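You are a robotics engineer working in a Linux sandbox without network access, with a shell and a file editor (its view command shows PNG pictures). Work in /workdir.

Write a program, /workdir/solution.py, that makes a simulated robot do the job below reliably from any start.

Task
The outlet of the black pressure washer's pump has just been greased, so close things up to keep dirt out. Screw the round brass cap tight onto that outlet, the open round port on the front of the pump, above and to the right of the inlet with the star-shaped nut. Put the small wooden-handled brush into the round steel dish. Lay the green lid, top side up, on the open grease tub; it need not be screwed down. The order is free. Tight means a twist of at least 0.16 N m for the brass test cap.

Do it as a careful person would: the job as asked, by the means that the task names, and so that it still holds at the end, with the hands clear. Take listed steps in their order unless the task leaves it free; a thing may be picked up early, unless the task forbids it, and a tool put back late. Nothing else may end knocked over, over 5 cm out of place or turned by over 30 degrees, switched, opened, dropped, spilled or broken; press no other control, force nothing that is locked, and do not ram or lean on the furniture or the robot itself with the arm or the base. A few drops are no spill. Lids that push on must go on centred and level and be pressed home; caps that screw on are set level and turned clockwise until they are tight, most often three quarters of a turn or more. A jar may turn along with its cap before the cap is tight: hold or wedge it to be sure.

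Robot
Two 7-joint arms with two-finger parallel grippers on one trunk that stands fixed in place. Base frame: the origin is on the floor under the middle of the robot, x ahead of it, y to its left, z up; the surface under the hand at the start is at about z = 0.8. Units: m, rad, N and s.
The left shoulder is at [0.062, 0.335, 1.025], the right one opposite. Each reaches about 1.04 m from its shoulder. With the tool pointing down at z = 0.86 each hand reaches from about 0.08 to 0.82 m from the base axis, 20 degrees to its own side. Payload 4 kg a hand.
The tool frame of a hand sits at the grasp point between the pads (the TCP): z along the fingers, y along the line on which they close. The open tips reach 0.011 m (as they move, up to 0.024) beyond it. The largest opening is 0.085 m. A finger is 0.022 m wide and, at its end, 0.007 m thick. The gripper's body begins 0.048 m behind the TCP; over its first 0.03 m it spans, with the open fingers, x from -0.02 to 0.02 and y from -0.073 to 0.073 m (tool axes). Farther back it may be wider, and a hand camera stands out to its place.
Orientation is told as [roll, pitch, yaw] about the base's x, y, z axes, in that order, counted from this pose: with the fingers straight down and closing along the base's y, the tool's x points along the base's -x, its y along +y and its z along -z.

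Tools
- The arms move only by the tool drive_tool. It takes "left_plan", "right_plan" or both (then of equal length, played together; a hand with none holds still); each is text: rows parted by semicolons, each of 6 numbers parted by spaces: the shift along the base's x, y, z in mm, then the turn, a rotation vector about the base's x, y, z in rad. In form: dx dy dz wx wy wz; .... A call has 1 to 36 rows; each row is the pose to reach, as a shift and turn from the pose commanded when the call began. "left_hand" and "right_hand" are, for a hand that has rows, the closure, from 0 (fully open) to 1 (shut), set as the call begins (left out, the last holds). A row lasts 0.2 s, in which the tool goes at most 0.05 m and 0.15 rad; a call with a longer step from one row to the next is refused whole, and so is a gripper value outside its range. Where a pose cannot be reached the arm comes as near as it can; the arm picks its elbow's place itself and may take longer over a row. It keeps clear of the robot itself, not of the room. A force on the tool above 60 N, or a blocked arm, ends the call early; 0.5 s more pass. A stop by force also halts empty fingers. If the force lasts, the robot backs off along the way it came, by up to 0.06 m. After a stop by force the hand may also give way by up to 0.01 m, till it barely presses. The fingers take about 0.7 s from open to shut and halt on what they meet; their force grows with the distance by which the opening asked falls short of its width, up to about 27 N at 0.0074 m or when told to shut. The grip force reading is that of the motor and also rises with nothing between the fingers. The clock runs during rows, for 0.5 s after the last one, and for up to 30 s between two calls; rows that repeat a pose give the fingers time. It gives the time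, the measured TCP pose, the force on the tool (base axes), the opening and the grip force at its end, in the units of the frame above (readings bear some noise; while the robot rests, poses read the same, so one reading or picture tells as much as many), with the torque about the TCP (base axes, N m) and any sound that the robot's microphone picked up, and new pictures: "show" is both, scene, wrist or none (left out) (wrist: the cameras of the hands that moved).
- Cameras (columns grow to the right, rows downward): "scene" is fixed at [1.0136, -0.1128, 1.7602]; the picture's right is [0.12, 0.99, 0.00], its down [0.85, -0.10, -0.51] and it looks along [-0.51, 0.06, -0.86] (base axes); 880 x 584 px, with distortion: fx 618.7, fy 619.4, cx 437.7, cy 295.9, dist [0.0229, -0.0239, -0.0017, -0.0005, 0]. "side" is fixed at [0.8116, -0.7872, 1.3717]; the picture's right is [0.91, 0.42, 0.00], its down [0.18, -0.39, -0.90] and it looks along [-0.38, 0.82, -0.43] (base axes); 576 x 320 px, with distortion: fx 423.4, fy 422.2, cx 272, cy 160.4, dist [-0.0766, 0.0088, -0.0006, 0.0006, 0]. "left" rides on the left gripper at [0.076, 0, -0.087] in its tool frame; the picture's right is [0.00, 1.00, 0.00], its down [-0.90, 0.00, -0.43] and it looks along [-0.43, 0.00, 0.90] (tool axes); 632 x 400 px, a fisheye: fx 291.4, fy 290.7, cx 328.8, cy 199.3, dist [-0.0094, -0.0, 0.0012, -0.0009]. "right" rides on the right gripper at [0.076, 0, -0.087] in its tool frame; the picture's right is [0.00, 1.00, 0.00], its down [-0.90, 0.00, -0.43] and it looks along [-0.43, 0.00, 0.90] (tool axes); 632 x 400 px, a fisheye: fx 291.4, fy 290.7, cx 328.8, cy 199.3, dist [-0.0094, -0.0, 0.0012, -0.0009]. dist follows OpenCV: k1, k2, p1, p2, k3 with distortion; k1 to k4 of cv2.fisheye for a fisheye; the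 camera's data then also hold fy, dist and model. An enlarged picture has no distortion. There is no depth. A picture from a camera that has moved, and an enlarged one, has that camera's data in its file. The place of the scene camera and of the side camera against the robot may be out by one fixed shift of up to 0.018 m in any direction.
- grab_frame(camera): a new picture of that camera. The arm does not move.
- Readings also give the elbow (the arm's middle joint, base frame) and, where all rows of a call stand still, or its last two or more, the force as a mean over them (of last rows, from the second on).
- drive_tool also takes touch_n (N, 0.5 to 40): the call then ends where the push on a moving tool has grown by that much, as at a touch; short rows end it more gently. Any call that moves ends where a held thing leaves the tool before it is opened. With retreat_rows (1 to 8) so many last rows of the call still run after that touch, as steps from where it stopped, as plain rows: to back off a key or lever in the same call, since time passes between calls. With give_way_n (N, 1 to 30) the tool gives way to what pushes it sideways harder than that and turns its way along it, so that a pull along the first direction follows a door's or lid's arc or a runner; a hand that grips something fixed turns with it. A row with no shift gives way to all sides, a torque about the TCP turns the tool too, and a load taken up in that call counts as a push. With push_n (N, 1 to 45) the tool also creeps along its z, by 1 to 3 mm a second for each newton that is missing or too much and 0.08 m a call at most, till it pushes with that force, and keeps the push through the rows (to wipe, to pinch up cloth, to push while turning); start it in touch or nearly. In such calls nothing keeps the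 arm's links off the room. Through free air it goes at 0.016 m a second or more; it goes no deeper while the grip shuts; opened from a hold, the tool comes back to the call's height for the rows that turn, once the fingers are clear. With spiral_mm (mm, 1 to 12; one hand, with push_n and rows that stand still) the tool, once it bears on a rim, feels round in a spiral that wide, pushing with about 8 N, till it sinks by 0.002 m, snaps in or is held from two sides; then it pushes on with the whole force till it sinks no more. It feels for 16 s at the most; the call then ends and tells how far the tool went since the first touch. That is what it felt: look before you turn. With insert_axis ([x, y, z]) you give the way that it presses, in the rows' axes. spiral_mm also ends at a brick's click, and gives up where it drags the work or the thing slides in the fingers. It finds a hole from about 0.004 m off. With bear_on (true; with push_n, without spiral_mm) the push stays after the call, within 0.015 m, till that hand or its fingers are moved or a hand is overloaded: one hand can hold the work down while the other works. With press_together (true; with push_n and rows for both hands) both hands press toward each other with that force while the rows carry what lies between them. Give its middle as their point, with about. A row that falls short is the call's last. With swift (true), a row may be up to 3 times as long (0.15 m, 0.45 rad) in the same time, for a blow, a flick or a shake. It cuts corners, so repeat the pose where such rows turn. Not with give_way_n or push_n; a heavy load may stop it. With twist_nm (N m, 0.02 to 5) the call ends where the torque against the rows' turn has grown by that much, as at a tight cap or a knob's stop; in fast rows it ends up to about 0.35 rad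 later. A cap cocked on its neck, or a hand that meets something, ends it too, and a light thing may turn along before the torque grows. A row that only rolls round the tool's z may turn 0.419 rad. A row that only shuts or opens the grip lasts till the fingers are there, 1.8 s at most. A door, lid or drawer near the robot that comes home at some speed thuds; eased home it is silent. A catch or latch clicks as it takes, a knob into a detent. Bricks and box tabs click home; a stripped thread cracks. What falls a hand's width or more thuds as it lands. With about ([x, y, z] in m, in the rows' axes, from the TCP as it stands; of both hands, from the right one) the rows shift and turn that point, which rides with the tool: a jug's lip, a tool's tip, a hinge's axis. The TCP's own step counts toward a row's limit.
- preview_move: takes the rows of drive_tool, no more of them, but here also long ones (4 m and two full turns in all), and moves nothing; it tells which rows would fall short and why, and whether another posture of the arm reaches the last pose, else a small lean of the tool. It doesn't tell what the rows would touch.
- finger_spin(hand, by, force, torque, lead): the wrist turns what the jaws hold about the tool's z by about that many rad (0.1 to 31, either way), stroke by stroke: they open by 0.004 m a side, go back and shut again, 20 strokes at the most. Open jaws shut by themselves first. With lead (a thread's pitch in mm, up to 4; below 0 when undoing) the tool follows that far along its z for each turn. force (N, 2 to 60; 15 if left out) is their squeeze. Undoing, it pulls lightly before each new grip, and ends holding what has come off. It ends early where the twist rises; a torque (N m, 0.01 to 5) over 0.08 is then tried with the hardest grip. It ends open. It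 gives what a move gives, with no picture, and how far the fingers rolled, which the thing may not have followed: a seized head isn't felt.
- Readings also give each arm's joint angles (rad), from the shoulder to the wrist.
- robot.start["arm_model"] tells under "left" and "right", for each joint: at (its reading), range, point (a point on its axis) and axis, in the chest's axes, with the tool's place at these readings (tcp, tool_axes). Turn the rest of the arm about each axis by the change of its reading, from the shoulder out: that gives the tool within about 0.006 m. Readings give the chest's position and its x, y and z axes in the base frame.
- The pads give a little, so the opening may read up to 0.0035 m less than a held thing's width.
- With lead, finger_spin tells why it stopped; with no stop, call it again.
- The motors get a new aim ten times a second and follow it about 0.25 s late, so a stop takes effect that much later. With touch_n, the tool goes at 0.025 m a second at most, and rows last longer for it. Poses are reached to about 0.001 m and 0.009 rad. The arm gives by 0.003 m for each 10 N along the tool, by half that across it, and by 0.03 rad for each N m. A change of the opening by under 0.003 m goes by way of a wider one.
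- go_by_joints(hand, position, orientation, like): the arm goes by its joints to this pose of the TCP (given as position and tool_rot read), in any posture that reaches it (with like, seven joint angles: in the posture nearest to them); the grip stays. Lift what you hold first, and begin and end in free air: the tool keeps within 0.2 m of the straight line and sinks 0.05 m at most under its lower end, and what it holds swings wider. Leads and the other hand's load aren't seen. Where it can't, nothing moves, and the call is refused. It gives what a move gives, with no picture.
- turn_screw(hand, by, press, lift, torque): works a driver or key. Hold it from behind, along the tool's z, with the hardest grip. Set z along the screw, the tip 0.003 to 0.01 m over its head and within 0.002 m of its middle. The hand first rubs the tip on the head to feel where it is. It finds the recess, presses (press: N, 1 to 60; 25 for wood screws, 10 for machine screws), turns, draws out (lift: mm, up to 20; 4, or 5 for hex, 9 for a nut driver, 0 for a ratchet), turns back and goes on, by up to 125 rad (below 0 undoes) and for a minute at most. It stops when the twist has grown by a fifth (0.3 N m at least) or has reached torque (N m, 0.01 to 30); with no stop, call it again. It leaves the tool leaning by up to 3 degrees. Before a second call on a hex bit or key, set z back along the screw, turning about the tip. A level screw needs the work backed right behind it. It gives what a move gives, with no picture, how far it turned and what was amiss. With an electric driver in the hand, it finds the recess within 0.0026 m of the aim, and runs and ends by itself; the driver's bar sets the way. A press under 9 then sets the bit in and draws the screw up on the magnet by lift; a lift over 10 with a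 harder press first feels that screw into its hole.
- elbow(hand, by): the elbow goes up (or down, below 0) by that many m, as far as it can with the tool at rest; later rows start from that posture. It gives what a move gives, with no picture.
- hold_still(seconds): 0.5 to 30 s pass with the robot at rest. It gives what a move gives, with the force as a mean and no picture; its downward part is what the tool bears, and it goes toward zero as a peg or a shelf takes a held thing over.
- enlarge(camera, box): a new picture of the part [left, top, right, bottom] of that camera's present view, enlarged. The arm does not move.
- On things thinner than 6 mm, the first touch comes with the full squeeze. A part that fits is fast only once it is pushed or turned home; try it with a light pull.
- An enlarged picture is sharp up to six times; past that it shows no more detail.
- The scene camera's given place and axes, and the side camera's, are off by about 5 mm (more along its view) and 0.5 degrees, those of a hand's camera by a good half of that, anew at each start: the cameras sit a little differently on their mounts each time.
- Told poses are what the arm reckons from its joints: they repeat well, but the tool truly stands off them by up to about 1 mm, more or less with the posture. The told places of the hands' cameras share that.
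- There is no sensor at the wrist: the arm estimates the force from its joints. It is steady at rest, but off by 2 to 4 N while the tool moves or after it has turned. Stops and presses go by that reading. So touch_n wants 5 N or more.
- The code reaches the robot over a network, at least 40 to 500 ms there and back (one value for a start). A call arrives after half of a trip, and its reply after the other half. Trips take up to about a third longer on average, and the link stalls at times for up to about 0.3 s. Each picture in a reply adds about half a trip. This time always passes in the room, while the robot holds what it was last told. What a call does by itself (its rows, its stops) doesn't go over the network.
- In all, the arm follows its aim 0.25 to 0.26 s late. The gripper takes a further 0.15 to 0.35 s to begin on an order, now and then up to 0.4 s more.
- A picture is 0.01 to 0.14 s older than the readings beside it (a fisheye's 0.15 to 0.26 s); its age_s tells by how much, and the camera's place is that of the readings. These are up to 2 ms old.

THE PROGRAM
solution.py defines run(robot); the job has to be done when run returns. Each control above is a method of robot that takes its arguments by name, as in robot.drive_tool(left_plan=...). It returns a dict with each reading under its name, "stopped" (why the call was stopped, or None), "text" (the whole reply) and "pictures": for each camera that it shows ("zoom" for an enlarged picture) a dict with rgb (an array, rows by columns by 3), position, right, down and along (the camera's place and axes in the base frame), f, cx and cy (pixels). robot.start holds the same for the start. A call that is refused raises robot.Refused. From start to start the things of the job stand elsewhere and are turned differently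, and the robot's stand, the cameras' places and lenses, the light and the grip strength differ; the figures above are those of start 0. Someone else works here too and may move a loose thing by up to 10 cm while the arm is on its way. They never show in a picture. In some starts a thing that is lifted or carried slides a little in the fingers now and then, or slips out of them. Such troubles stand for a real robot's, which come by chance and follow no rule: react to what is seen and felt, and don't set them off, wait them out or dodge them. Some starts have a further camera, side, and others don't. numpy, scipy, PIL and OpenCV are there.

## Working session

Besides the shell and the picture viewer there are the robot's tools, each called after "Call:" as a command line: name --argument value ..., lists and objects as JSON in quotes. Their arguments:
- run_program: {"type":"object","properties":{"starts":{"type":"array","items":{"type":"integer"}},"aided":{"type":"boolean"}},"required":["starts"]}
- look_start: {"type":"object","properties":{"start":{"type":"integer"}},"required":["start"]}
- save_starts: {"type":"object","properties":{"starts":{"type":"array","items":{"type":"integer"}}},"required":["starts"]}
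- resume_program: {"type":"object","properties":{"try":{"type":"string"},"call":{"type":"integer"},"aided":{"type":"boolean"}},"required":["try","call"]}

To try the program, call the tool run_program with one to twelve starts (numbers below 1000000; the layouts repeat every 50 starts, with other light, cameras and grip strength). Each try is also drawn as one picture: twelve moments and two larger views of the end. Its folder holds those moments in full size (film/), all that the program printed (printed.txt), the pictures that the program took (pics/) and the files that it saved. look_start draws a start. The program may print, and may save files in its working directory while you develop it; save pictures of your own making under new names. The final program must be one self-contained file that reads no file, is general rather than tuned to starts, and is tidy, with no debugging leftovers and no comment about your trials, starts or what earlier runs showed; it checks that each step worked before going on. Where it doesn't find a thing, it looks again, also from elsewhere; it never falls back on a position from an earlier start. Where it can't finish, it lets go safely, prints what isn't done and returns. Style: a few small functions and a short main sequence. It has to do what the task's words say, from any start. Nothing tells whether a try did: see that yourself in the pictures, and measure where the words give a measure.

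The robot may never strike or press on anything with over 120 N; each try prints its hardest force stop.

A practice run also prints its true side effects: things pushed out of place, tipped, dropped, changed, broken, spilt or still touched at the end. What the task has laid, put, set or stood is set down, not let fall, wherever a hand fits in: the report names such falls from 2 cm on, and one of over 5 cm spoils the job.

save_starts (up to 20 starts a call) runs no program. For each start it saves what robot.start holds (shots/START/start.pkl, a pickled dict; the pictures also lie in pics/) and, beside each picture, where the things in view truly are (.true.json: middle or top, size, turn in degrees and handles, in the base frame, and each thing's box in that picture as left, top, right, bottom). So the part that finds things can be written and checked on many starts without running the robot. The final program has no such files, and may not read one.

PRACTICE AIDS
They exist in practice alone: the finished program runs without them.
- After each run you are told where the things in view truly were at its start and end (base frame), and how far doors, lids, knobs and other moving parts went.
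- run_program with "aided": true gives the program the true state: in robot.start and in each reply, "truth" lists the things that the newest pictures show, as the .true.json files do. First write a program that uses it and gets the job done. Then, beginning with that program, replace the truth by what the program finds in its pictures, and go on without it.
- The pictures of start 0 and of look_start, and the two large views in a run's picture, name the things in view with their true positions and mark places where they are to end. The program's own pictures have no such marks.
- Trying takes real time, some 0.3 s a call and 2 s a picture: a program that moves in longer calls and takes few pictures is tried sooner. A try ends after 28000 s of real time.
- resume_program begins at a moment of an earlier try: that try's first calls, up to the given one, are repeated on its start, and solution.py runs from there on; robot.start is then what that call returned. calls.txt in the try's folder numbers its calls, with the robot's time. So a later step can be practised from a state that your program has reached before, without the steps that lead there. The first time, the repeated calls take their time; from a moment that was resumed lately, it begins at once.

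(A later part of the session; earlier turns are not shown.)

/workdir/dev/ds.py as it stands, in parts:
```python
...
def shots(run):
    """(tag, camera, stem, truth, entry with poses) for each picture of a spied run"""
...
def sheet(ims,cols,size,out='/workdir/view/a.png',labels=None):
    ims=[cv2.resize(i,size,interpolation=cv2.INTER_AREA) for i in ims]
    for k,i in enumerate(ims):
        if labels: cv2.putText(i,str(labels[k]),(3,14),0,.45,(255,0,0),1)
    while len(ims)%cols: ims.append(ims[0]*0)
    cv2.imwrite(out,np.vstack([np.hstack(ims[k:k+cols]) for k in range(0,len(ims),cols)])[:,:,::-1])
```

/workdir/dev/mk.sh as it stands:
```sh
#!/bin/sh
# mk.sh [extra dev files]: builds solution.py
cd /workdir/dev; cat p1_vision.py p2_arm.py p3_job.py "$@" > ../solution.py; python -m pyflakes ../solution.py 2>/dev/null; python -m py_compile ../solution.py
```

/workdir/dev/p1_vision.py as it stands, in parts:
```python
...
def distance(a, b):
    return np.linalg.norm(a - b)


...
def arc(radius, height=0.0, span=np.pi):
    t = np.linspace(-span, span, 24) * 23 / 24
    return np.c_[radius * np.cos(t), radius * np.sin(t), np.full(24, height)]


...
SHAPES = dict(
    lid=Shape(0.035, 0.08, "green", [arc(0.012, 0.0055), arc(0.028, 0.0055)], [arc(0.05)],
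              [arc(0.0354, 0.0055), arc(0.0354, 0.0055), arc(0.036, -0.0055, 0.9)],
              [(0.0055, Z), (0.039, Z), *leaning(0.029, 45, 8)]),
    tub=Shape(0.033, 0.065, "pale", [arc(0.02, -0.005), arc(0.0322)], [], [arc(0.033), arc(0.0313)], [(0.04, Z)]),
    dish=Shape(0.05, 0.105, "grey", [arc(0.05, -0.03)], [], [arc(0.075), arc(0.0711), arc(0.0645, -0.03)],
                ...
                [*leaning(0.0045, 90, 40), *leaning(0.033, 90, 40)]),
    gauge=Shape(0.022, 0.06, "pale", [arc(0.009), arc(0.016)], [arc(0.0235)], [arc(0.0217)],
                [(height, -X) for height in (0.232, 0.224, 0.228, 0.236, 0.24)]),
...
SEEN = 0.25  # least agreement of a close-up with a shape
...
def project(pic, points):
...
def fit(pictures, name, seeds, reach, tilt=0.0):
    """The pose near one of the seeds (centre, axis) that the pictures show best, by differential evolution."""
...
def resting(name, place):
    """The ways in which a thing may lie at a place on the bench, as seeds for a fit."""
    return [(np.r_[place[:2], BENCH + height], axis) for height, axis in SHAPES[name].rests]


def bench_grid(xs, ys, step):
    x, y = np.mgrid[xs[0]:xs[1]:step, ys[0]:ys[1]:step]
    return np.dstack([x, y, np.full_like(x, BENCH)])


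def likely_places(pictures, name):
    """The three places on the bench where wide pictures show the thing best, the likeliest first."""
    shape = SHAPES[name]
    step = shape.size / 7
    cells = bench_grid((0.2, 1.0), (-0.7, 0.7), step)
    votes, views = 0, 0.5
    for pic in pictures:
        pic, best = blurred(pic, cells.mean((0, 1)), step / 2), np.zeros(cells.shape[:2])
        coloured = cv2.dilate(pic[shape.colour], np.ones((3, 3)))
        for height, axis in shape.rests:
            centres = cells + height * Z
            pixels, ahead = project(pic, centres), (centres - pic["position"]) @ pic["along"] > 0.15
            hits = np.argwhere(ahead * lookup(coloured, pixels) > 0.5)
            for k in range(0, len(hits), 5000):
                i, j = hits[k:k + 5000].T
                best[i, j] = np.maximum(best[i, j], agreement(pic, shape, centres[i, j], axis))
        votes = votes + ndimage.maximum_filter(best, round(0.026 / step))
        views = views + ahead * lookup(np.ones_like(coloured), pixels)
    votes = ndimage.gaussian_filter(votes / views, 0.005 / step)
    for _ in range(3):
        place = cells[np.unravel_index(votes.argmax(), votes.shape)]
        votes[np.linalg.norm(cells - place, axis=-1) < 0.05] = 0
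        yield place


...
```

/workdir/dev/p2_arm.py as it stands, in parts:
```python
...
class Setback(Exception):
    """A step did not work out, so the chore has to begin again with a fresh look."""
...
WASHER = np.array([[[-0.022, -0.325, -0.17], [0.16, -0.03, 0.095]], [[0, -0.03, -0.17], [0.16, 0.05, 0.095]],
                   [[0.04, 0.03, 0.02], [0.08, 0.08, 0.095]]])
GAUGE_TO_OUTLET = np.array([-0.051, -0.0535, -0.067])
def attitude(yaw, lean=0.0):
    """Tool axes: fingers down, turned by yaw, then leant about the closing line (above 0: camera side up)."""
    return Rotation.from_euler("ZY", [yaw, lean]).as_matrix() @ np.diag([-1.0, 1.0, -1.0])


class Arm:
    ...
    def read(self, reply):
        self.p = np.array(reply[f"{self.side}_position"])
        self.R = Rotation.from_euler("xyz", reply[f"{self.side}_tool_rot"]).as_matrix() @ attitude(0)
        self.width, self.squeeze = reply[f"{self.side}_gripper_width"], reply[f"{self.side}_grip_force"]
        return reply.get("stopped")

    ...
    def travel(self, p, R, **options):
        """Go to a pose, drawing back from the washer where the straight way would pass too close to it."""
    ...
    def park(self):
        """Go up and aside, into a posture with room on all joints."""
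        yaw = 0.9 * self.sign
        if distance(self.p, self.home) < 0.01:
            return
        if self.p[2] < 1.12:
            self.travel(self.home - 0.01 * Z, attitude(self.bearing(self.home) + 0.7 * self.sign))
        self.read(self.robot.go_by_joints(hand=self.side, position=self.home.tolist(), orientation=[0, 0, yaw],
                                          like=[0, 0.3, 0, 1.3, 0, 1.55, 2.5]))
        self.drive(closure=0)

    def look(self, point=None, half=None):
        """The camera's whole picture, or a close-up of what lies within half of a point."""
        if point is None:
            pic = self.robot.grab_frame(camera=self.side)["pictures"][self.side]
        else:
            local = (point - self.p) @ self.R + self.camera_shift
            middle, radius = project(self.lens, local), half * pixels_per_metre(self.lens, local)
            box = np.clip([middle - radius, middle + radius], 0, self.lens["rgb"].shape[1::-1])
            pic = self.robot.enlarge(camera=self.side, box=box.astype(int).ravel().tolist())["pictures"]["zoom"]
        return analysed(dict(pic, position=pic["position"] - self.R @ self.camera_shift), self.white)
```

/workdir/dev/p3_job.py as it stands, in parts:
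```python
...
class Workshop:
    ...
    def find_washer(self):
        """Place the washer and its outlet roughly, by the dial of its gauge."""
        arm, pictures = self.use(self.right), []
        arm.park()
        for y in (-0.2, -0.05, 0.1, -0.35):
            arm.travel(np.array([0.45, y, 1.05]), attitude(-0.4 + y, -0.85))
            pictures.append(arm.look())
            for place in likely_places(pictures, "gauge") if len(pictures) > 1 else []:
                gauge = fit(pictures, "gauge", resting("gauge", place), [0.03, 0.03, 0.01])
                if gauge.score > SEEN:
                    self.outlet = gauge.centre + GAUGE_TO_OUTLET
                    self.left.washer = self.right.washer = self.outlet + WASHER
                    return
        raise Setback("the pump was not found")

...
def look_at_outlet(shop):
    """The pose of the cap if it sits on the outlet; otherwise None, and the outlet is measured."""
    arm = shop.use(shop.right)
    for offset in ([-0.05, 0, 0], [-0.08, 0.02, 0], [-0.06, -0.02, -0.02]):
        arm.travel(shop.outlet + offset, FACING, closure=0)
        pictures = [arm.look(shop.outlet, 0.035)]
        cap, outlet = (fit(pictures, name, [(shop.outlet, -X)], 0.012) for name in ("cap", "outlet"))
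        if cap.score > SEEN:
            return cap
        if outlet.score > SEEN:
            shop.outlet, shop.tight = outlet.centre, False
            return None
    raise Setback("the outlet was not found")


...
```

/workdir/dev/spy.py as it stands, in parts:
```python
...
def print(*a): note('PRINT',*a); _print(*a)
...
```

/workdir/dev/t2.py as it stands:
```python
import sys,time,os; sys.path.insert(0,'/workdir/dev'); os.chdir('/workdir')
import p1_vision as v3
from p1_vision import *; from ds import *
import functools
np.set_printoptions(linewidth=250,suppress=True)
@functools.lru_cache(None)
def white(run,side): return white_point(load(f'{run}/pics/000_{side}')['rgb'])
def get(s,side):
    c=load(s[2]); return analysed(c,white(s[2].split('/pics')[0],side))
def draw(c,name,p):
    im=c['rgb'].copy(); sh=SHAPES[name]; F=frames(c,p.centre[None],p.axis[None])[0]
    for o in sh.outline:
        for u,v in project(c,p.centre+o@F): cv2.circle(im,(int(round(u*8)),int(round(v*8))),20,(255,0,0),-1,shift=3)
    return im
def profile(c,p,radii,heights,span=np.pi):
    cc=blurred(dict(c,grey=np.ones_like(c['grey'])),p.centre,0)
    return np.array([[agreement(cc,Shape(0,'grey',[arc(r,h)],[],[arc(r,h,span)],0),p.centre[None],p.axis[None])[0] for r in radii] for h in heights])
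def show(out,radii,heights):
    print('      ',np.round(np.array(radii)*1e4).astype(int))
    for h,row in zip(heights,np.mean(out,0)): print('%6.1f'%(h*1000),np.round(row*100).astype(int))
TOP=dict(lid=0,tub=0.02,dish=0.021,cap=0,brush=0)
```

```bash
cd /workdir/dev; python - <<'E'
s=open('p1_vision.py').read()
s=s.replace('''pixels, ahead = project(pic, centres), (centres - pic["position"]) @ pic["along"] > 0.15''','''pixels, ahead = project(pic, centres), (centres - pic["position"]) @ pic["along"] > 0.22''')
open('p1_vision.py','w').write(s)
E
cat > t12.py <<'E'
from t2 import *
g=SHAPES['gauge']
V=dict(a=g,b=g._replace(outside=[]),c=g._replace(outside=[],outline=[arc(.0217),arc(.0217),arc(.0255)]))
ims=[]
for r in sorted(glob.glob('runs/01[26]*')):
    S=[s for s in shots(r) if ('find_washer' in s[0] or s[0]=='pump')][:3]
    if len(S)<2: continue
    C=[get(s,'right') for s in S]; G=np.array(S[0][3]['washer']['centre'])+[-.074,.1235,.036]+[.051,.0535,.067]
    SHAPES['gauge']=V[sys.argv[1]]
    o=[]
    for place in likely_places(C,'gauge'):
        p=fit(C,'gauge',resting('gauge',place),[.03,.03,.004]); o.append('%.2f %s %s'%(p.score,((place-G)[:2]*1000).round(),((p.centre-G)*1000).round()))
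    print(r[5:],*o,sep=' | ')
    u,v=project(C[1],G).astype(int); ims+=[C[1]['rgb'][v-30:v+30,u-30:u+30],np.dstack([C[1]['pale'][v-30:v+30,u-30:u+30]*255]*3).astype(np.uint8)]
sheet(ims,10,(150,150))
E
export OMP_NUM_THREADS=1; (python t12.py a > /tmp/a.txt 2>&1 &  python t12.py b > /tmp/b.txt 2>&1; wait); cat /tmp/a.txt /tmp/b.txt
```

```text
012_start2 | 0.16 [-252. -488.] [-238. -522.   13.] | 0.19 [-246. -438.] [-267. -428.   13.] | 0.21 [-48. -10.] [-35. -10.   4.]
012_start3 | 0.15 [-309. -507.] [-313. -489.  -31.] | 0.20 [-64. -13.] [-32. -10.   2.] | 0.21 [ 2. -1.] [-3. -0.  1.]
012_start4 | 0.19 [-252. -438.] [-264. -388.   14.] | 0.14 [-218. -180.] [-194. -202.    5.] | 0.47 [5. 2.] [3. 2. 1.]
012_start5 | 0.18 [-306. -441.] [-304. -431.   11.] | 0.18 [-296. -385.] [-304. -432.   11.] | 0.13 [-309. -620.] [-247. -747.    9.]
012_start6 | 0.45 [-1. -1.] [11. -0. -1.] | 0.14 [-252. -444.] [-241. -471.   10.] | 0.10 [-218. -180.] [-212. -185.    6.]
012_start7 | 0.17 [-356. -447.] [-337. -484.    6.] | 0.17 [-343. -498.] [-337. -484.    5.] | 0.21 [-19.   2.] [-10.   0.  -1.]
012_start8 | 0.13 [-271. -131.] [-232. -166.   -0.] | 0.14 [-306. -389.] [-294. -410.   10.] | 0.29 [-10.   1.] [-2. -1. -1.]
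012_start9 | 0.19 [-356. -401.] [-376. -340.  -28.] | 0.12 [-318. -115.] [-266. -158.  -10.] | 0.29 [-16.  -1.] [ 2. -3. -2.]
016_start22 | 0.10 [-403. -451.] [-394. -801.    4.] | 0.39 [-4. -1.] [ 0. -4. -1.] | 0.08 [-469. -583.] [ -538. -1130.    -7.]
016_start3 | 0.11 [-456. -554.] [ -450. -1011.   -18.] | 0.31 [-51.  -1.] [-7.  0.  1.] | 0.08 [-522. -683.] [ -579. -1157.     1.]
012_start2 | 0.35 [-249. -485.] [-220. -555.   15.] | 0.80 [5. 5.] [-19.  -2.   6.] | 0.80 [-45.  -4.] [-20.  -2.   6.]
012_start3 | 0.79 [-26.  -1.] [-20.  -1.   4.] | 0.79 [24.  9.] [-21.  -1.   4.] | 0.51 [75. 18.] [43.  3. -1.]
012_start4 | 0.35 [-249. -438.] [-220. -513.   13.] | 0.29 [-218. -183.] [-204. -195.    5.] | 0.86 [12.  5.] [6. 2. 1.]
012_start5 | 0.83 [-16.  -1.] [ 5. -1. -6.] | 0.83 [34.  2.] [ 5. -1. -7.] | 0.83 [-67.  -7.] [ 5. -1. -7.]
012_start6 | 0.37 [-252. -429.] [-264. -388.   18.] | 0.88 [12.  2.] [15.  0. -0.] | 0.25 [-218. -180.] [-177. -220.    1.]
012_start7 | 0.32 [-356. -447.] [-325. -507.    6.] | 0.79 [-0.  5.] [10.  5. -1.] | 0.79 [50.  8.] [11.  5. -1.]
012_start8 | 0.82 [15.  1.] [ 5. -1. -1.] | 0.82 [65.  1.] [ 5. -1. -1.] | 0.82 [-35.   1.] [ 5. -1. -1.]
012_start9 | 0.23 [-318. -115.] [-298. -133.   -8.] | 0.70 [44. -1.] [ 8. -3. -2.] | 0.70 [-7. -1.] [ 9. -3. -2.]
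016_start22 | 0.47 [-403. -451.] [ -394. -1018.   -27.] | 0.30 [-331. -300.] [-333. -266.   11.] | 0.19 [-466. -577.] [ -527. -1072.    -3.]
016_start3 | 0.43 [-453. -548.] [ -452. -1061.   -35.] | 0.21 [-519. -680.] [ -581. -1172.   -10.] | 0.76 [-48.   2.] [-5. -0.  3.]
```

View /workdir/view/a.png

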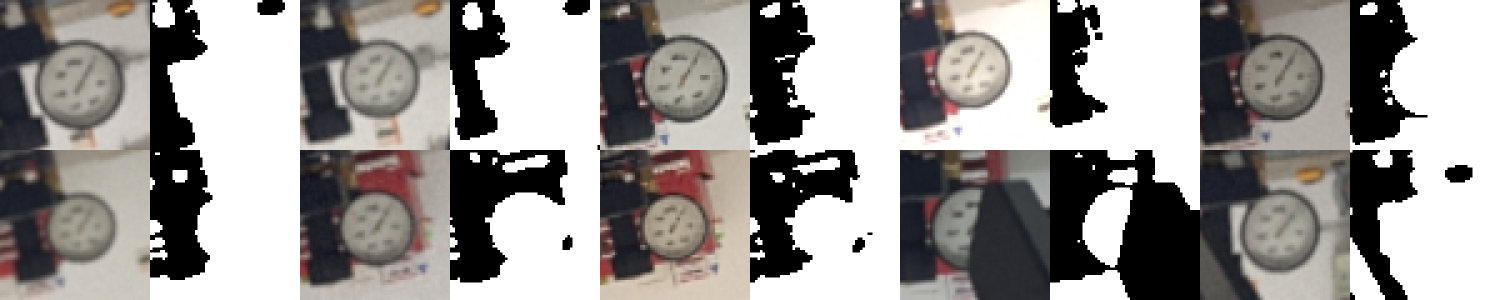

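```bash
cd /workdir/dev; python - <<'E'
s=open('p1_vision.py').read()
s=s.replace("[arc(0.009), arc(0.016)], [arc(0.0235)], [arc(0.0217)],","[arc(0.009), arc(0.016)], [], [arc(0.0217)],")
s=s.replace("def likely_places(pictures, name):","def likely_places(pictures, name, xs=(0.2, 0.85), ys=(-0.7, 0.7)):").replace("bench_grid((0.2, 1.0), (-0.7, 0.7), step)","bench_grid(xs, ys, step)")
s=s.replace('@ pic["along"] > 0.22','@ pic["along"] > 0.15')
open('p1_vision.py','w').write(s)
s=open('p3_job.py').read()
a=s.index('        for y in (-0.2, -0.05'); b=s.index('        raise Setback("the pump was')
s=s[:a]+'''        for y in (-0.15, 0.0, -0.08, 0.1):
            arm.travel(np.array([0.45, y, 1.1]), attitude(-0.1, -1.05))
            pictures.append(arm.look())
            for place in likely_places(pictures, "gauge", (0.62, 1.05), (-0.35, 0.3)) if pictures[1:] else []:
                rough = fit(pictures, "gauge", resting("gauge", place), [0.03, 0.02, 0.004])
                gauge = fit([arm.look(rough.centre, 0.06)], "gauge", [rough[:2]], [0.03, 0.015, 0.015])
                if gauge.score > 2 * SEEN:
                    self.outlet = gauge.centre + GAUGE_TO_OUTLET
                    self.left.washer = self.right.washer = self.outlet + WASHER
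                    return
'''+s[b:]
s=s.replace('''arm.look(shop.outlet, 0.035)]''','''arm.look(shop.outlet, 0.04)]''').replace('''[(shop.outlet, -X)], 0.012)''','''[(shop.outlet, -X)], 0.015)''')
open('p3_job.py','w').write(s)
s=open('p2_arm.py').read()
a=s.index('        yaw = 0.9 * self.sign'); b=s.index('    def look(self')
s=s[:a]+'''        if distance(self.p, self.home) < 0.01:
            return
        with suppress(Setback):
            if self.p[2] < 1.12:
                self.travel(self.home, attitude(self.sign))
        with suppress(self.robot.Refused):
            if self.p[2] > 1.05:
                self.read(self.robot.go_by_joints(hand=self.side, position=self.home.tolist(),
                                                  orientation=[0, 0, self.sign], like=[0, 0.3, 0, 1.3, 0, 1.55, 2.1]))

'''+s[b:]
open('p2_arm.py','w').write(s)
E
./mk.sh spy.py
```

```text
(no output)
```

Call:
run_program --starts '[3,22]' --aided true

```text
start 3: the program ran to its end; ended at 425 s after 160 calls; force stops 0; side effects: parts dish was pushed out of place; picture: runs/017_start3/film.png
truly, at the start (base frame, m): small grease brush middle [0.586, -0.135, 0.804], turned 82.0 degrees; parts dish top [0.459, -0.19, 0.814], turned 172.0 degrees; pressure washer middle [0.824, -0.125, 0.929], turned -90.0 degrees; lid of the grease tub middle [0.444, 0.291, 0.805], turned -179.0 degrees; tub of silicone grease middle [0.513, 0.072, 0.82], turned -127.0 degrees; steel parts dish middle [0.459, -0.19, 0.821], turned 172.0 degrees; brass test cap middle [0.47, -0.02, 0.809], turned -90.0 degrees
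truly, at the end (base frame, m): small grease brush middle [0.506, -0.071, 0.839], turned 45.0 degrees; parts dish top [0.471, -0.105, 0.814], turned 138.0 degrees; pressure washer middle [0.824, -0.125, 0.929], turned -90.0 degrees; lid of the grease tub middle [0.513, 0.072, 0.839], turned -178.0 degrees; tub of silicone grease middle [0.513, 0.072, 0.82], turned -127.0 degrees; hose nipple for the inlet middle [0.585, 0.23, 0.821], turned -90.0 degrees; cotton-tipped drying swab middle [0.65, -0.525, 0.804], turned -90.0 degrees; washer switch middle [0.734, -0.222, 0.929], turned to 0.0 degrees (shut 0.0, open 90.0); blue rag middle [0.692, 0.396, 0.804], its own corners [[0.555, 0.496, 0.803], [0.596, 0.26, 0.804], [0.829, 0.301, 0.803], [0.793, 0.53, 0.803]], 100% lying open
truly, parts that move: washer switch turns from 0 (shut) to 90 (open) degrees: 0 at the start, 0 to 0 on the way, 0 at the end; washer hood turns from 0 (shut) to 100 (open) degrees: -0 at the start, -0 to -0 on the way, -0 at the end; pressure knob turns from 0 (shut) to 270 (open) degrees: 0 at the start, 0 to 0 on the way, 0 at the end; inlet swivel nut turns from 0 (shut) to 360 (open) degrees: -0 at the start, -0 to -0 on the way, 0 at the end; upper middle drawer of the work bench slides from 0 (shut) to 360 (open) mm: 0 at the start, 0 to 0 on the way, 0 at the end; gauge needle turns from 0 (shut) to 270 (open) degrees: -0 at the start, -0 to -0 on the way, -0 at the end; motor fan turns from 0 (shut) to 360 (open) degrees: 0 at the start, 0 to 0 on the way, -0 at the end; lower middle drawer of the work bench slides from 0 (shut) to 360 (open) mm: 0 at the start, 0 to 0 on the way, 0 at the end
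cap_outlet: the right hand did not get to [ 0.698 -0.003  0.966]: stopped in row 14 (right hand): the arm was blocked (upper arm on something outside); the commanded pose is now the measured one
cap_outlet: the right hand did not get to [ 0.698 -0.003  0.966]: stopped in row 3 (right hand): the arm was blocked (upper arm on something outside); the commanded pose is now the measured one
cap_outlet: the right hand did not get to [ 0.698 -0.003  0.966]: stopped in row 2 (right hand): the arm was blocked (upper arm on something outside); the commanded pose is now the measured one
cap_outlet: the right hand did not get to [ 0.698 -0.003  0.966]: stopped in row 2 (right hand): the arm was blocked (upper arm on something outside); the commanded pose is now the measured one
cap_outlet: the right hand did not get to [ 0.698 -0.003  0.966]: stopped in row 2 (right hand): the arm was blocked (upper arm on something outside); the commanded pose is now the measured one
cap_outlet: the right hand did not get to [ 0.698 -0.003  0.966]: stopped in row 2 (right hand): the arm was blocked (upper arm on something outside); the commanded pose is now the measured one
cap_outlet: the right hand did not get to [ 0.698 -0.003  0.966]: stopped in row 2 (right hand): the arm was blocked (upper arm on something outside); the commanded pose is now the measured one
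cap_outlet: the right hand did not get to [ 0.698 -0.003  0.966]: stopped in row 2 (right hand): the arm was blocked (upper arm on something outside); the commanded pose is now the measured one
All done.

start 22: the program ran to its end; ended at 1069 s after 420 calls; force stops 0; side effects: none; picture: runs/017_start22/film.png
truly, at the start (base frame, m): small grease brush middle [0.536, -0.235, 0.804], turned 82.0 degrees; parts dish top [0.385, -0.508, 0.814], turned 59.0 degrees; pressure washer middle [0.774, -0.225, 0.929], turned -90.0 degrees; lid of the grease tub middle [0.415, 0.109, 0.805], turned 125.0 degrees; tub of silicone grease middle [0.506, -0.004, 0.82], turned -100.0 degrees; washer switch middle [0.684, -0.322, 0.929], turned to 0.0 degrees (shut 0.0, open 90.0); brass test cap middle [0.42, -0.12, 0.809], turned -90.0 degrees; washer hood middle [0.76, -0.245, 1.023], turned to -0.0 degrees (shut 0.0, open 100.0); hose nipple for the inlet middle [0.535, 0.13, 0.821], turned -90.0 degrees; steel parts dish middle [0.385, -0.508, 0.821], turned 59.0 degrees
truly, at the end (base frame, m): small grease brush middle [0.451, 0.201, 0.804], turned 92.0 degrees; parts dish top [0.385, -0.508, 0.814], turned 59.0 degrees; pressure washer middle [0.774, -0.225, 0.929], turned -90.0 degrees; lid of the grease tub middle [0.507, -0.002, 0.839], turned 112.0 degrees; tub of silicone grease middle [0.507, -0.002, 0.82], turned -100.0 degrees; steel parts dish middle [0.385, -0.508, 0.821], turned 59.0 degrees; washer switch middle [0.684, -0.322, 0.929], turned to 0.0 degrees (shut 0.0, open 90.0); washer hood middle [0.76, -0.245, 1.023], turned to -0.0 degrees (shut 0.0, open 100.0); motor fan middle [0.774, -0.401, 0.918], turned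 to -0.0 degrees (shut 0.0, open 360.0); bent steel pick middle [0.617, -0.242, 0.805], turned 86.0 degrees; blue rag middle [0.642, 0.296, 0.804], its own corners [[0.505, 0.396, 0.803], [0.546, 0.16, 0.804], [0.779, 0.201, 0.803], [0.743, 0.43, 0.803]], 100% lying open; cotton-tipped drying swab middle [0.6, -0.625, 0.804], turned -90.0 degrees
truly, parts that move: washer switch turns from 0 (shut) to 90 (open) degrees: 0 at the start, 0 to 0 on the way, 0 at the end; washer hood turns from 0 (shut) to 100 (open) degrees: -0 at the start, -0 to -0 on the way, -0 at the end; motor fan turns from 0 (shut) to 360 (open) degrees: 0 at the start, 0 to 0 on the way, -0 at the end; pressure knob turns from 0 (shut) to 270 (open) degrees: 0 at the start, 0 to 0 on the way, 0 at the end; inlet swivel nut turns from 0 (shut) to 360 (open) degrees: -0 at the start, -0 to -0 on the way, 0 at the end; upper middle drawer of the work bench slides from 0 (shut) to 360 (open) mm: 0 at the start, 0 to 0 on the way, 0 at the end; release sleeve of the hose coupler slides from 0 (shut) to 5 (open) mm: -0 at the start, -0 to -0 on the way, -0 at the end; gauge needle turns from 0 (shut) to 270 (open) degrees: -0 at the start, -0 to -0 on the way, -0 at the end
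cover_tub: the fingers touched something on their way to the lid
cover_tub: the lid has been moved
stow_brush: the fingers missed the brush
stow_brush: the fingers missed the brush
stow_brush: the fingers missed the brush
stow_brush: the brush has been moved
stow_brush: the fingers missed the brush
stow_brush: the fingers missed the brush
stow_brush: the fingers missed the brush
stow_brush: the fingers missed the brush
stow_brush: the fingers missed the brush
stow_brush: the fingers missed the brush
stow_brush: the fingers touched something on their way to the brush
stow_brush: the fingers missed the brush
stow_brush: the fingers missed the brush
stow_brush: the fingers missed the brush
stow_brush: the fingers missed the brush
stow_brush: the fingers missed the brush
stow_brush: the fingers missed the brush
stow_brush: the fingers missed the brush
stow_brush: the fingers missed the brush
Not done: stow_brush
```

```bash
cd /workdir; cut -c1-170 runs/017_start3/notes.txt | grep -v "blocked" ; echo; cut -c1-170 runs/017_start22/notes.txt | head -48
```

```text
  6 fit find_washer gauge 0.81 [0.8047, 0.0535, 1.0316] tilt 90.0 | err [3.7, 1.5, -0.4] true tilt None
  7 fit find_washer gauge 0.79 [0.7576, 0.0483, 1.0393] tilt 90.0 | err [-43.4, -3.7, 7.3] true tilt None
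 13 fit calibrate dish 0.79 [0.4601, -0.1889, 0.843] tilt 0.0 | err [1.1, 1.1, 1.0] true tilt 0
 13 fit calibrate dish 0.77 [0.4584, -0.1903, 0.8442] tilt 0.0 | err [-0.6, -0.3, 2.2] true tilt 0
 13 fit calibrate dish 0.78 [0.4616, -0.1915, 0.8429] tilt 0.0 | err [2.6, -1.5, 0.9] true tilt 0
 21 fit calibrate lid 0.92 [0.442, 0.2935, 0.8034] tilt 0.0 | err [-2.0, 2.5, -1.6] true tilt 0
 21 fit calibrate lid 0.85 [0.4409, 0.2892, 0.8038] tilt 0.0 | err [-3.1, -1.8, -1.2] true tilt 0
 21 fit calibrate lid 0.92 [0.4462, 0.2924, 0.8044] tilt 0.0 | err [2.2, 1.4, -0.6] true tilt 0
 25 fit find lid 0.79 [0.4436, 0.2906, 0.805] tilt 0.4 | err [-0.4, -0.4, -0.0] true tilt 0
 28 fit pick lid 0.86 [0.4438, 0.2905, 0.8055] tilt 0.4 | err [-0.2, -0.5, 0.5] true tilt 0
 33 fit measure_below tub 0.89 [0.5124, 0.071, 0.84] tilt 0.0 | err [-0.6, -1.0, -0.0] true tilt 0
 34 fit look_at_load lid 0.80 [0.5154, 0.1431, 0.8705] tilt 0.9 | err [0.4, 0.1, -1.5] true tilt 0
 36 fit look_at_load lid 0.66 [0.5117, 0.0688, 0.8623] tilt 6.7 | err [-0.3, -2.2, -1.7] true tilt 1
 38 stop cover_tub/lower/feel: stopped in row 9 (left hand): the force on the tool changed by as much as was asked; the commanded pose now li
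 45 fit find lid 0.77 [0.5129, 0.0717, 0.8382] tilt 0.3 | err [-0.1, -0.3, -0.8] true tilt 0
 51 fit find brush 0.79 [0.5809, -0.1764, 0.8056] tilt 92.7 | err [-5.1, -41.4, 1.6] true tilt 23
 54 fit pick brush 0.65 [0.581, -0.1744, 0.8078] tilt 92.7 | err [-5.0, -39.4, 3.8] true tilt 23
 59 fit measure_below dish 0.74 [0.4597, -0.1895, 0.8416] tilt 0.0 | err [0.7, 0.5, -0.4] true tilt 0
 61 stop stow_brush/lower/feel: stopped in row 25 (right hand): the force on the tool changed by as much as was asked; the commanded pose now 
 68 fit find brush 0.69 [0.4607, -0.1792, 0.828] tilt 107.9 | err [0.7, -39.2, -11.0] true tilt 27
 70 fit <genexpr> cap 0.05 [0.6893, 0.0039, 1.0004] tilt 90.0 | err [219.3, 23.9, 191.4] true tilt 0
 70 fit <genexpr> outlet 0.50 [0.7485, -0.0026, 0.9656] tilt 90.0 | err [-1.5, -1.1, 0.6] true tilt None
 74 fit find cap 0.48 [0.4708, -0.02, 0.8112] tilt 5.5 | err [0.8, -0.0, 2.2] true tilt 0
 77 fit pick cap 0.34 [0.4707, -0.021, 0.8102] tilt 5.5 | err [0.7, -1.0, 1.2] true tilt 0
 82 fit look_at_load cap 0.33 [0.7213, -0.0035, 0.9668] tilt 96.3 | err [-1.7, -1.5, 1.8] true tilt 90
 84 stop cap_outlet/start_thread: stopped in row 3 (right hand): it sank and bears again, or is held from two sides; the commanded pose is now t
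 86 stop cap_outlet/start_thread/feel: stopped in row 8 (right hand): the force on the tool changed by as much as was asked; the commanded pose now l
 91 fit <genexpr> cap 0.34 [0.7495, -0.002, 0.9661] tilt 90.0 | err [-1.5, -0.0, 1.1] true tilt 90
 91 fit <genexpr> outlet 0.16 [0.7428, -0.0289, 0.9281] tilt 90.0 | err [-7.2, -27.4, -36.9] true tilt None
 95 stop cap_outlet/tighten: the twist at the wrist rose to the torque asked for
133 fit find lid 0.78 [0.5128, 0.0716, 0.8378] tilt 0.5 | err [-0.2, -0.4, -1.2] true tilt 0
139 fit find brush 0.66 [0.4659, -0.128, 0.8262] tilt 102.5 | err [-28.1, -27.0, -7.8] true tilt 112
142 fit pick brush 0.72 [0.4664, -0.1282, 0.8255] tilt 102.5 | err [-27.6, -27.2, -8.5] true tilt 112
147 fit measure_below dish 0.45 [0.4723, -0.1037, 0.8413] tilt 0.0 | err [1.3, 1.3, -0.7] true tilt 0
149 stop stow_brush/lower/feel: stopped in row 25 (right hand): the force on the tool changed by as much as was asked; the commanded pose now 
156 fit find brush 0.66 [0.4792, -0.0977, 0.8287] tilt 108.1 | err [-26.8, -26.7, -10.3] true tilt 110
158 fit <genexpr> cap 0.38 [0.7532, -0.0023, 0.965] tilt 90.0 | err [0.2, -0.3, 0.0] true tilt 90
158 fit <genexpr> outlet 0.17 [0.7416, -0.0293, 0.9282] tilt 90.0 | err [-8.4, -27.8, -36.8] true tilt None
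159 PRINT All done.

  6 fit find_washer gauge 0.90 [0.7561, -0.0511, 1.0318] tilt 90.0 | err [5.1, -3.1, -0.2] true tilt None
  7 fit find_washer gauge 0.70 [0.7267, -0.0455, 1.0381] tilt 90.0 | err [-24.3, 2.5, 6.1] true tilt None
 13 fit calibrate dish 0.77 [0.3832, -0.5101, 0.8377] tilt 0.0 | err [-1.8, -2.1, -4.3] true tilt 0
 13 fit calibrate dish 0.81 [0.3834, -0.508, 0.8387] tilt 0.0 | err [-1.6, -0.0, -3.3] true tilt 0
 13 fit calibrate dish 0.83 [0.3861, -0.51, 0.8372] tilt 0.0 | err [1.1, -2.0, -4.8] true tilt 0
 21 fit calibrate lid 0.90 [0.4101, 0.1105, 0.8036] tilt 0.0 | err [-4.9, 1.5, -1.4] true tilt 0
 21 fit calibrate lid 0.82 [0.4122, 0.1037, 0.8038] tilt 0.0 | err [-2.8, -5.3, -1.2] true tilt 0
 21 fit calibrate lid 0.87 [0.4157, 0.1127, 0.8041] tilt 0.0 | err [0.7, 3.7, -0.9] true tilt 0
 25 fit find lid 0.76 [0.4144, 0.1082, 0.8054] tilt 0.6 | err [-0.6, -0.8, 0.4] true tilt 0
 27 stop cover_tub/fetch/pick/feel: stopped in row 34 (left hand): the force on the tool changed by as much as was asked; the commanded pose now l
 27 PRINT cover_tub: the fingers touched something on their way to the lid
 34 fit find lid 0.70 [0.378, 0.1509, 0.8038] tilt 9.3 | err [-0.0, -2.1, -1.2] true tilt 0
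 37 fit pick lid 0.45 [0.3742, 0.1537, 0.8001] tilt 9.3 | err [-3.8, 0.7, -4.9] true tilt 0
 37 PRINT cover_tub: the lid has been moved
 44 fit find lid 0.76 [0.3774, 0.1524, 0.8053] tilt 0.9 | err [-0.6, -0.6, 0.3] true tilt 0
 47 fit pick lid 0.78 [0.3777, 0.1521, 0.8059] tilt 0.9 | err [-0.3, -0.9, 0.9] true tilt 0
 52 fit measure_below tub 0.89 [0.5054, -0.0053, 0.8408] tilt 0.0 | err [-0.6, -1.3, 0.8] true tilt 0
 53 fit look_at_load lid 0.81 [0.544, 0.054, 0.8727] tilt 0.6 | err [-0.0, -1.0, -0.3] true tilt 0
 55 fit look_at_load lid 0.62 [0.5044, -0.006, 0.8612] tilt 20.6 | err [-0.6, -1.0, -2.8] true tilt 0
 57 stop cover_tub/lower/feel: stopped in row 8 (left hand): the force on the tool changed by as much as was asked; the commanded pose now li
 58 stop cover_tub/lower/feel: stopped in row 5 (left hand): the force on the tool changed by as much as was asked; the commanded pose now li
 65 fit find lid 0.73 [0.5068, -0.0033, 0.8415] tilt 7.7 | err [-0.2, -0.3, -0.5] true tilt 7
 68 fit pick lid 0.81 [0.5072, -0.0031, 0.8416] tilt 7.7 | err [0.2, -0.1, -0.4] true tilt 7
 73 fit measure_below tub 0.92 [0.5064, -0.0042, 0.8406] tilt 0.0 | err [0.4, -1.2, 0.6] true tilt 0
 74 fit look_at_load lid 0.75 [0.4881, 0.0578, 0.8713] tilt 6.7 | err [0.1, -0.2, -0.7] true tilt 7
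 76 fit look_at_load lid 0.61 [0.5052, -0.0011, 0.8505] tilt 28.2 | err [-1.8, 2.9, -13.5] true tilt 4
 78 stop cover_tub/lower/feel: stopped in row 4 (left hand): the force on the tool changed by as much as was asked; the commanded pose now li
 79 stop cover_tub/lower/feel: stopped in row 12 (left hand): the force on the tool changed by as much as was asked; the commanded pose now l
 86 fit find lid 0.73 [0.5076, -0.0035, 0.8422] tilt 8.8 | err [-0.4, -0.5, -0.8] true tilt 8
 89 fit pick lid 0.85 [0.5079, -0.0033, 0.8421] tilt 8.8 | err [-0.1, -0.3, -0.9] true tilt 8
 94 fit measure_below tub 0.90 [0.5066, -0.0027, 0.8408] tilt 0.0 | err [-0.4, -1.7, 0.8] true tilt 0
 95 fit look_at_load lid 0.79 [0.4893, 0.0586, 0.8721] tilt 9.0 | err [-0.7, -0.4, -0.9] true tilt 8
 97 fit look_at_load lid 0.86 [0.507, -0.0024, 0.864] tilt 3.8 | err [-1.0, -0.4, 0.0] true tilt 4
 99 stop cover_tub/lower/feel: stopped in row 5 (left hand): the force on the tool changed by as much as was asked; the commanded pose now li
100 stop cover_tub/lower/feel: stopped in row 3 (left hand): the force on the tool changed by as much as was asked; the commanded pose now li
107 fit find lid 0.73 [0.5079, -0.0028, 0.8423] tilt 8.7 | err [-0.1, -0.8, 0.3] true tilt 9
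110 fit pick lid 0.85 [0.5082, -0.0027, 0.8426] tilt 8.7 | err [0.2, -0.7, 0.6] true tilt 9
115 fit measure_below tub 0.93 [0.5067, -0.0023, 0.8407] tilt 0.0 | err [-0.3, -1.3, 0.7] true tilt 0
116 fit look_at_load lid 0.80 [0.4738, 0.0539, 0.8729] tilt 9.8 | err [-0.2, -0.1, -0.1] true tilt 10
118 fit look_at_load lid 0.80 [0.507, -0.0025, 0.8633] tilt 4.9 | err [0.0, -0.5, 0.3] true tilt 6
120 stop cover_tub/lower/feel: stopped in row 8 (left hand): the force on the tool changed by as much as was asked; the commanded pose now li
127 fit find lid 0.73 [0.5062, -0.0026, 0.8384] tilt 0.2 | err [-0.8, -0.6, -0.6] true tilt 0
135 fit find brush 0.80 [0.5303, -0.2773, 0.8063] tilt 92.4 | err [-5.7, -42.3, 2.3] true tilt 23
140 fit pick brush 0.76 [0.5304, -0.2751, 0.8092] tilt 92.4 | err [-5.6, -40.1, 5.2] true tilt 23
142 PRINT stow_brush: the fingers missed the brush
151 fit find brush 0.80 [0.5369, -0.2781, 0.8064] tilt 92.6 | err [-5.1, -42.1, 2.4] true tilt 101
156 fit pick brush 0.78 [0.5372, -0.2758, 0.8096] tilt 92.6 | err [-4.8, -39.8, 5.6] true tilt 101
158 PRINT stow_brush: the fingers missed the brush
```

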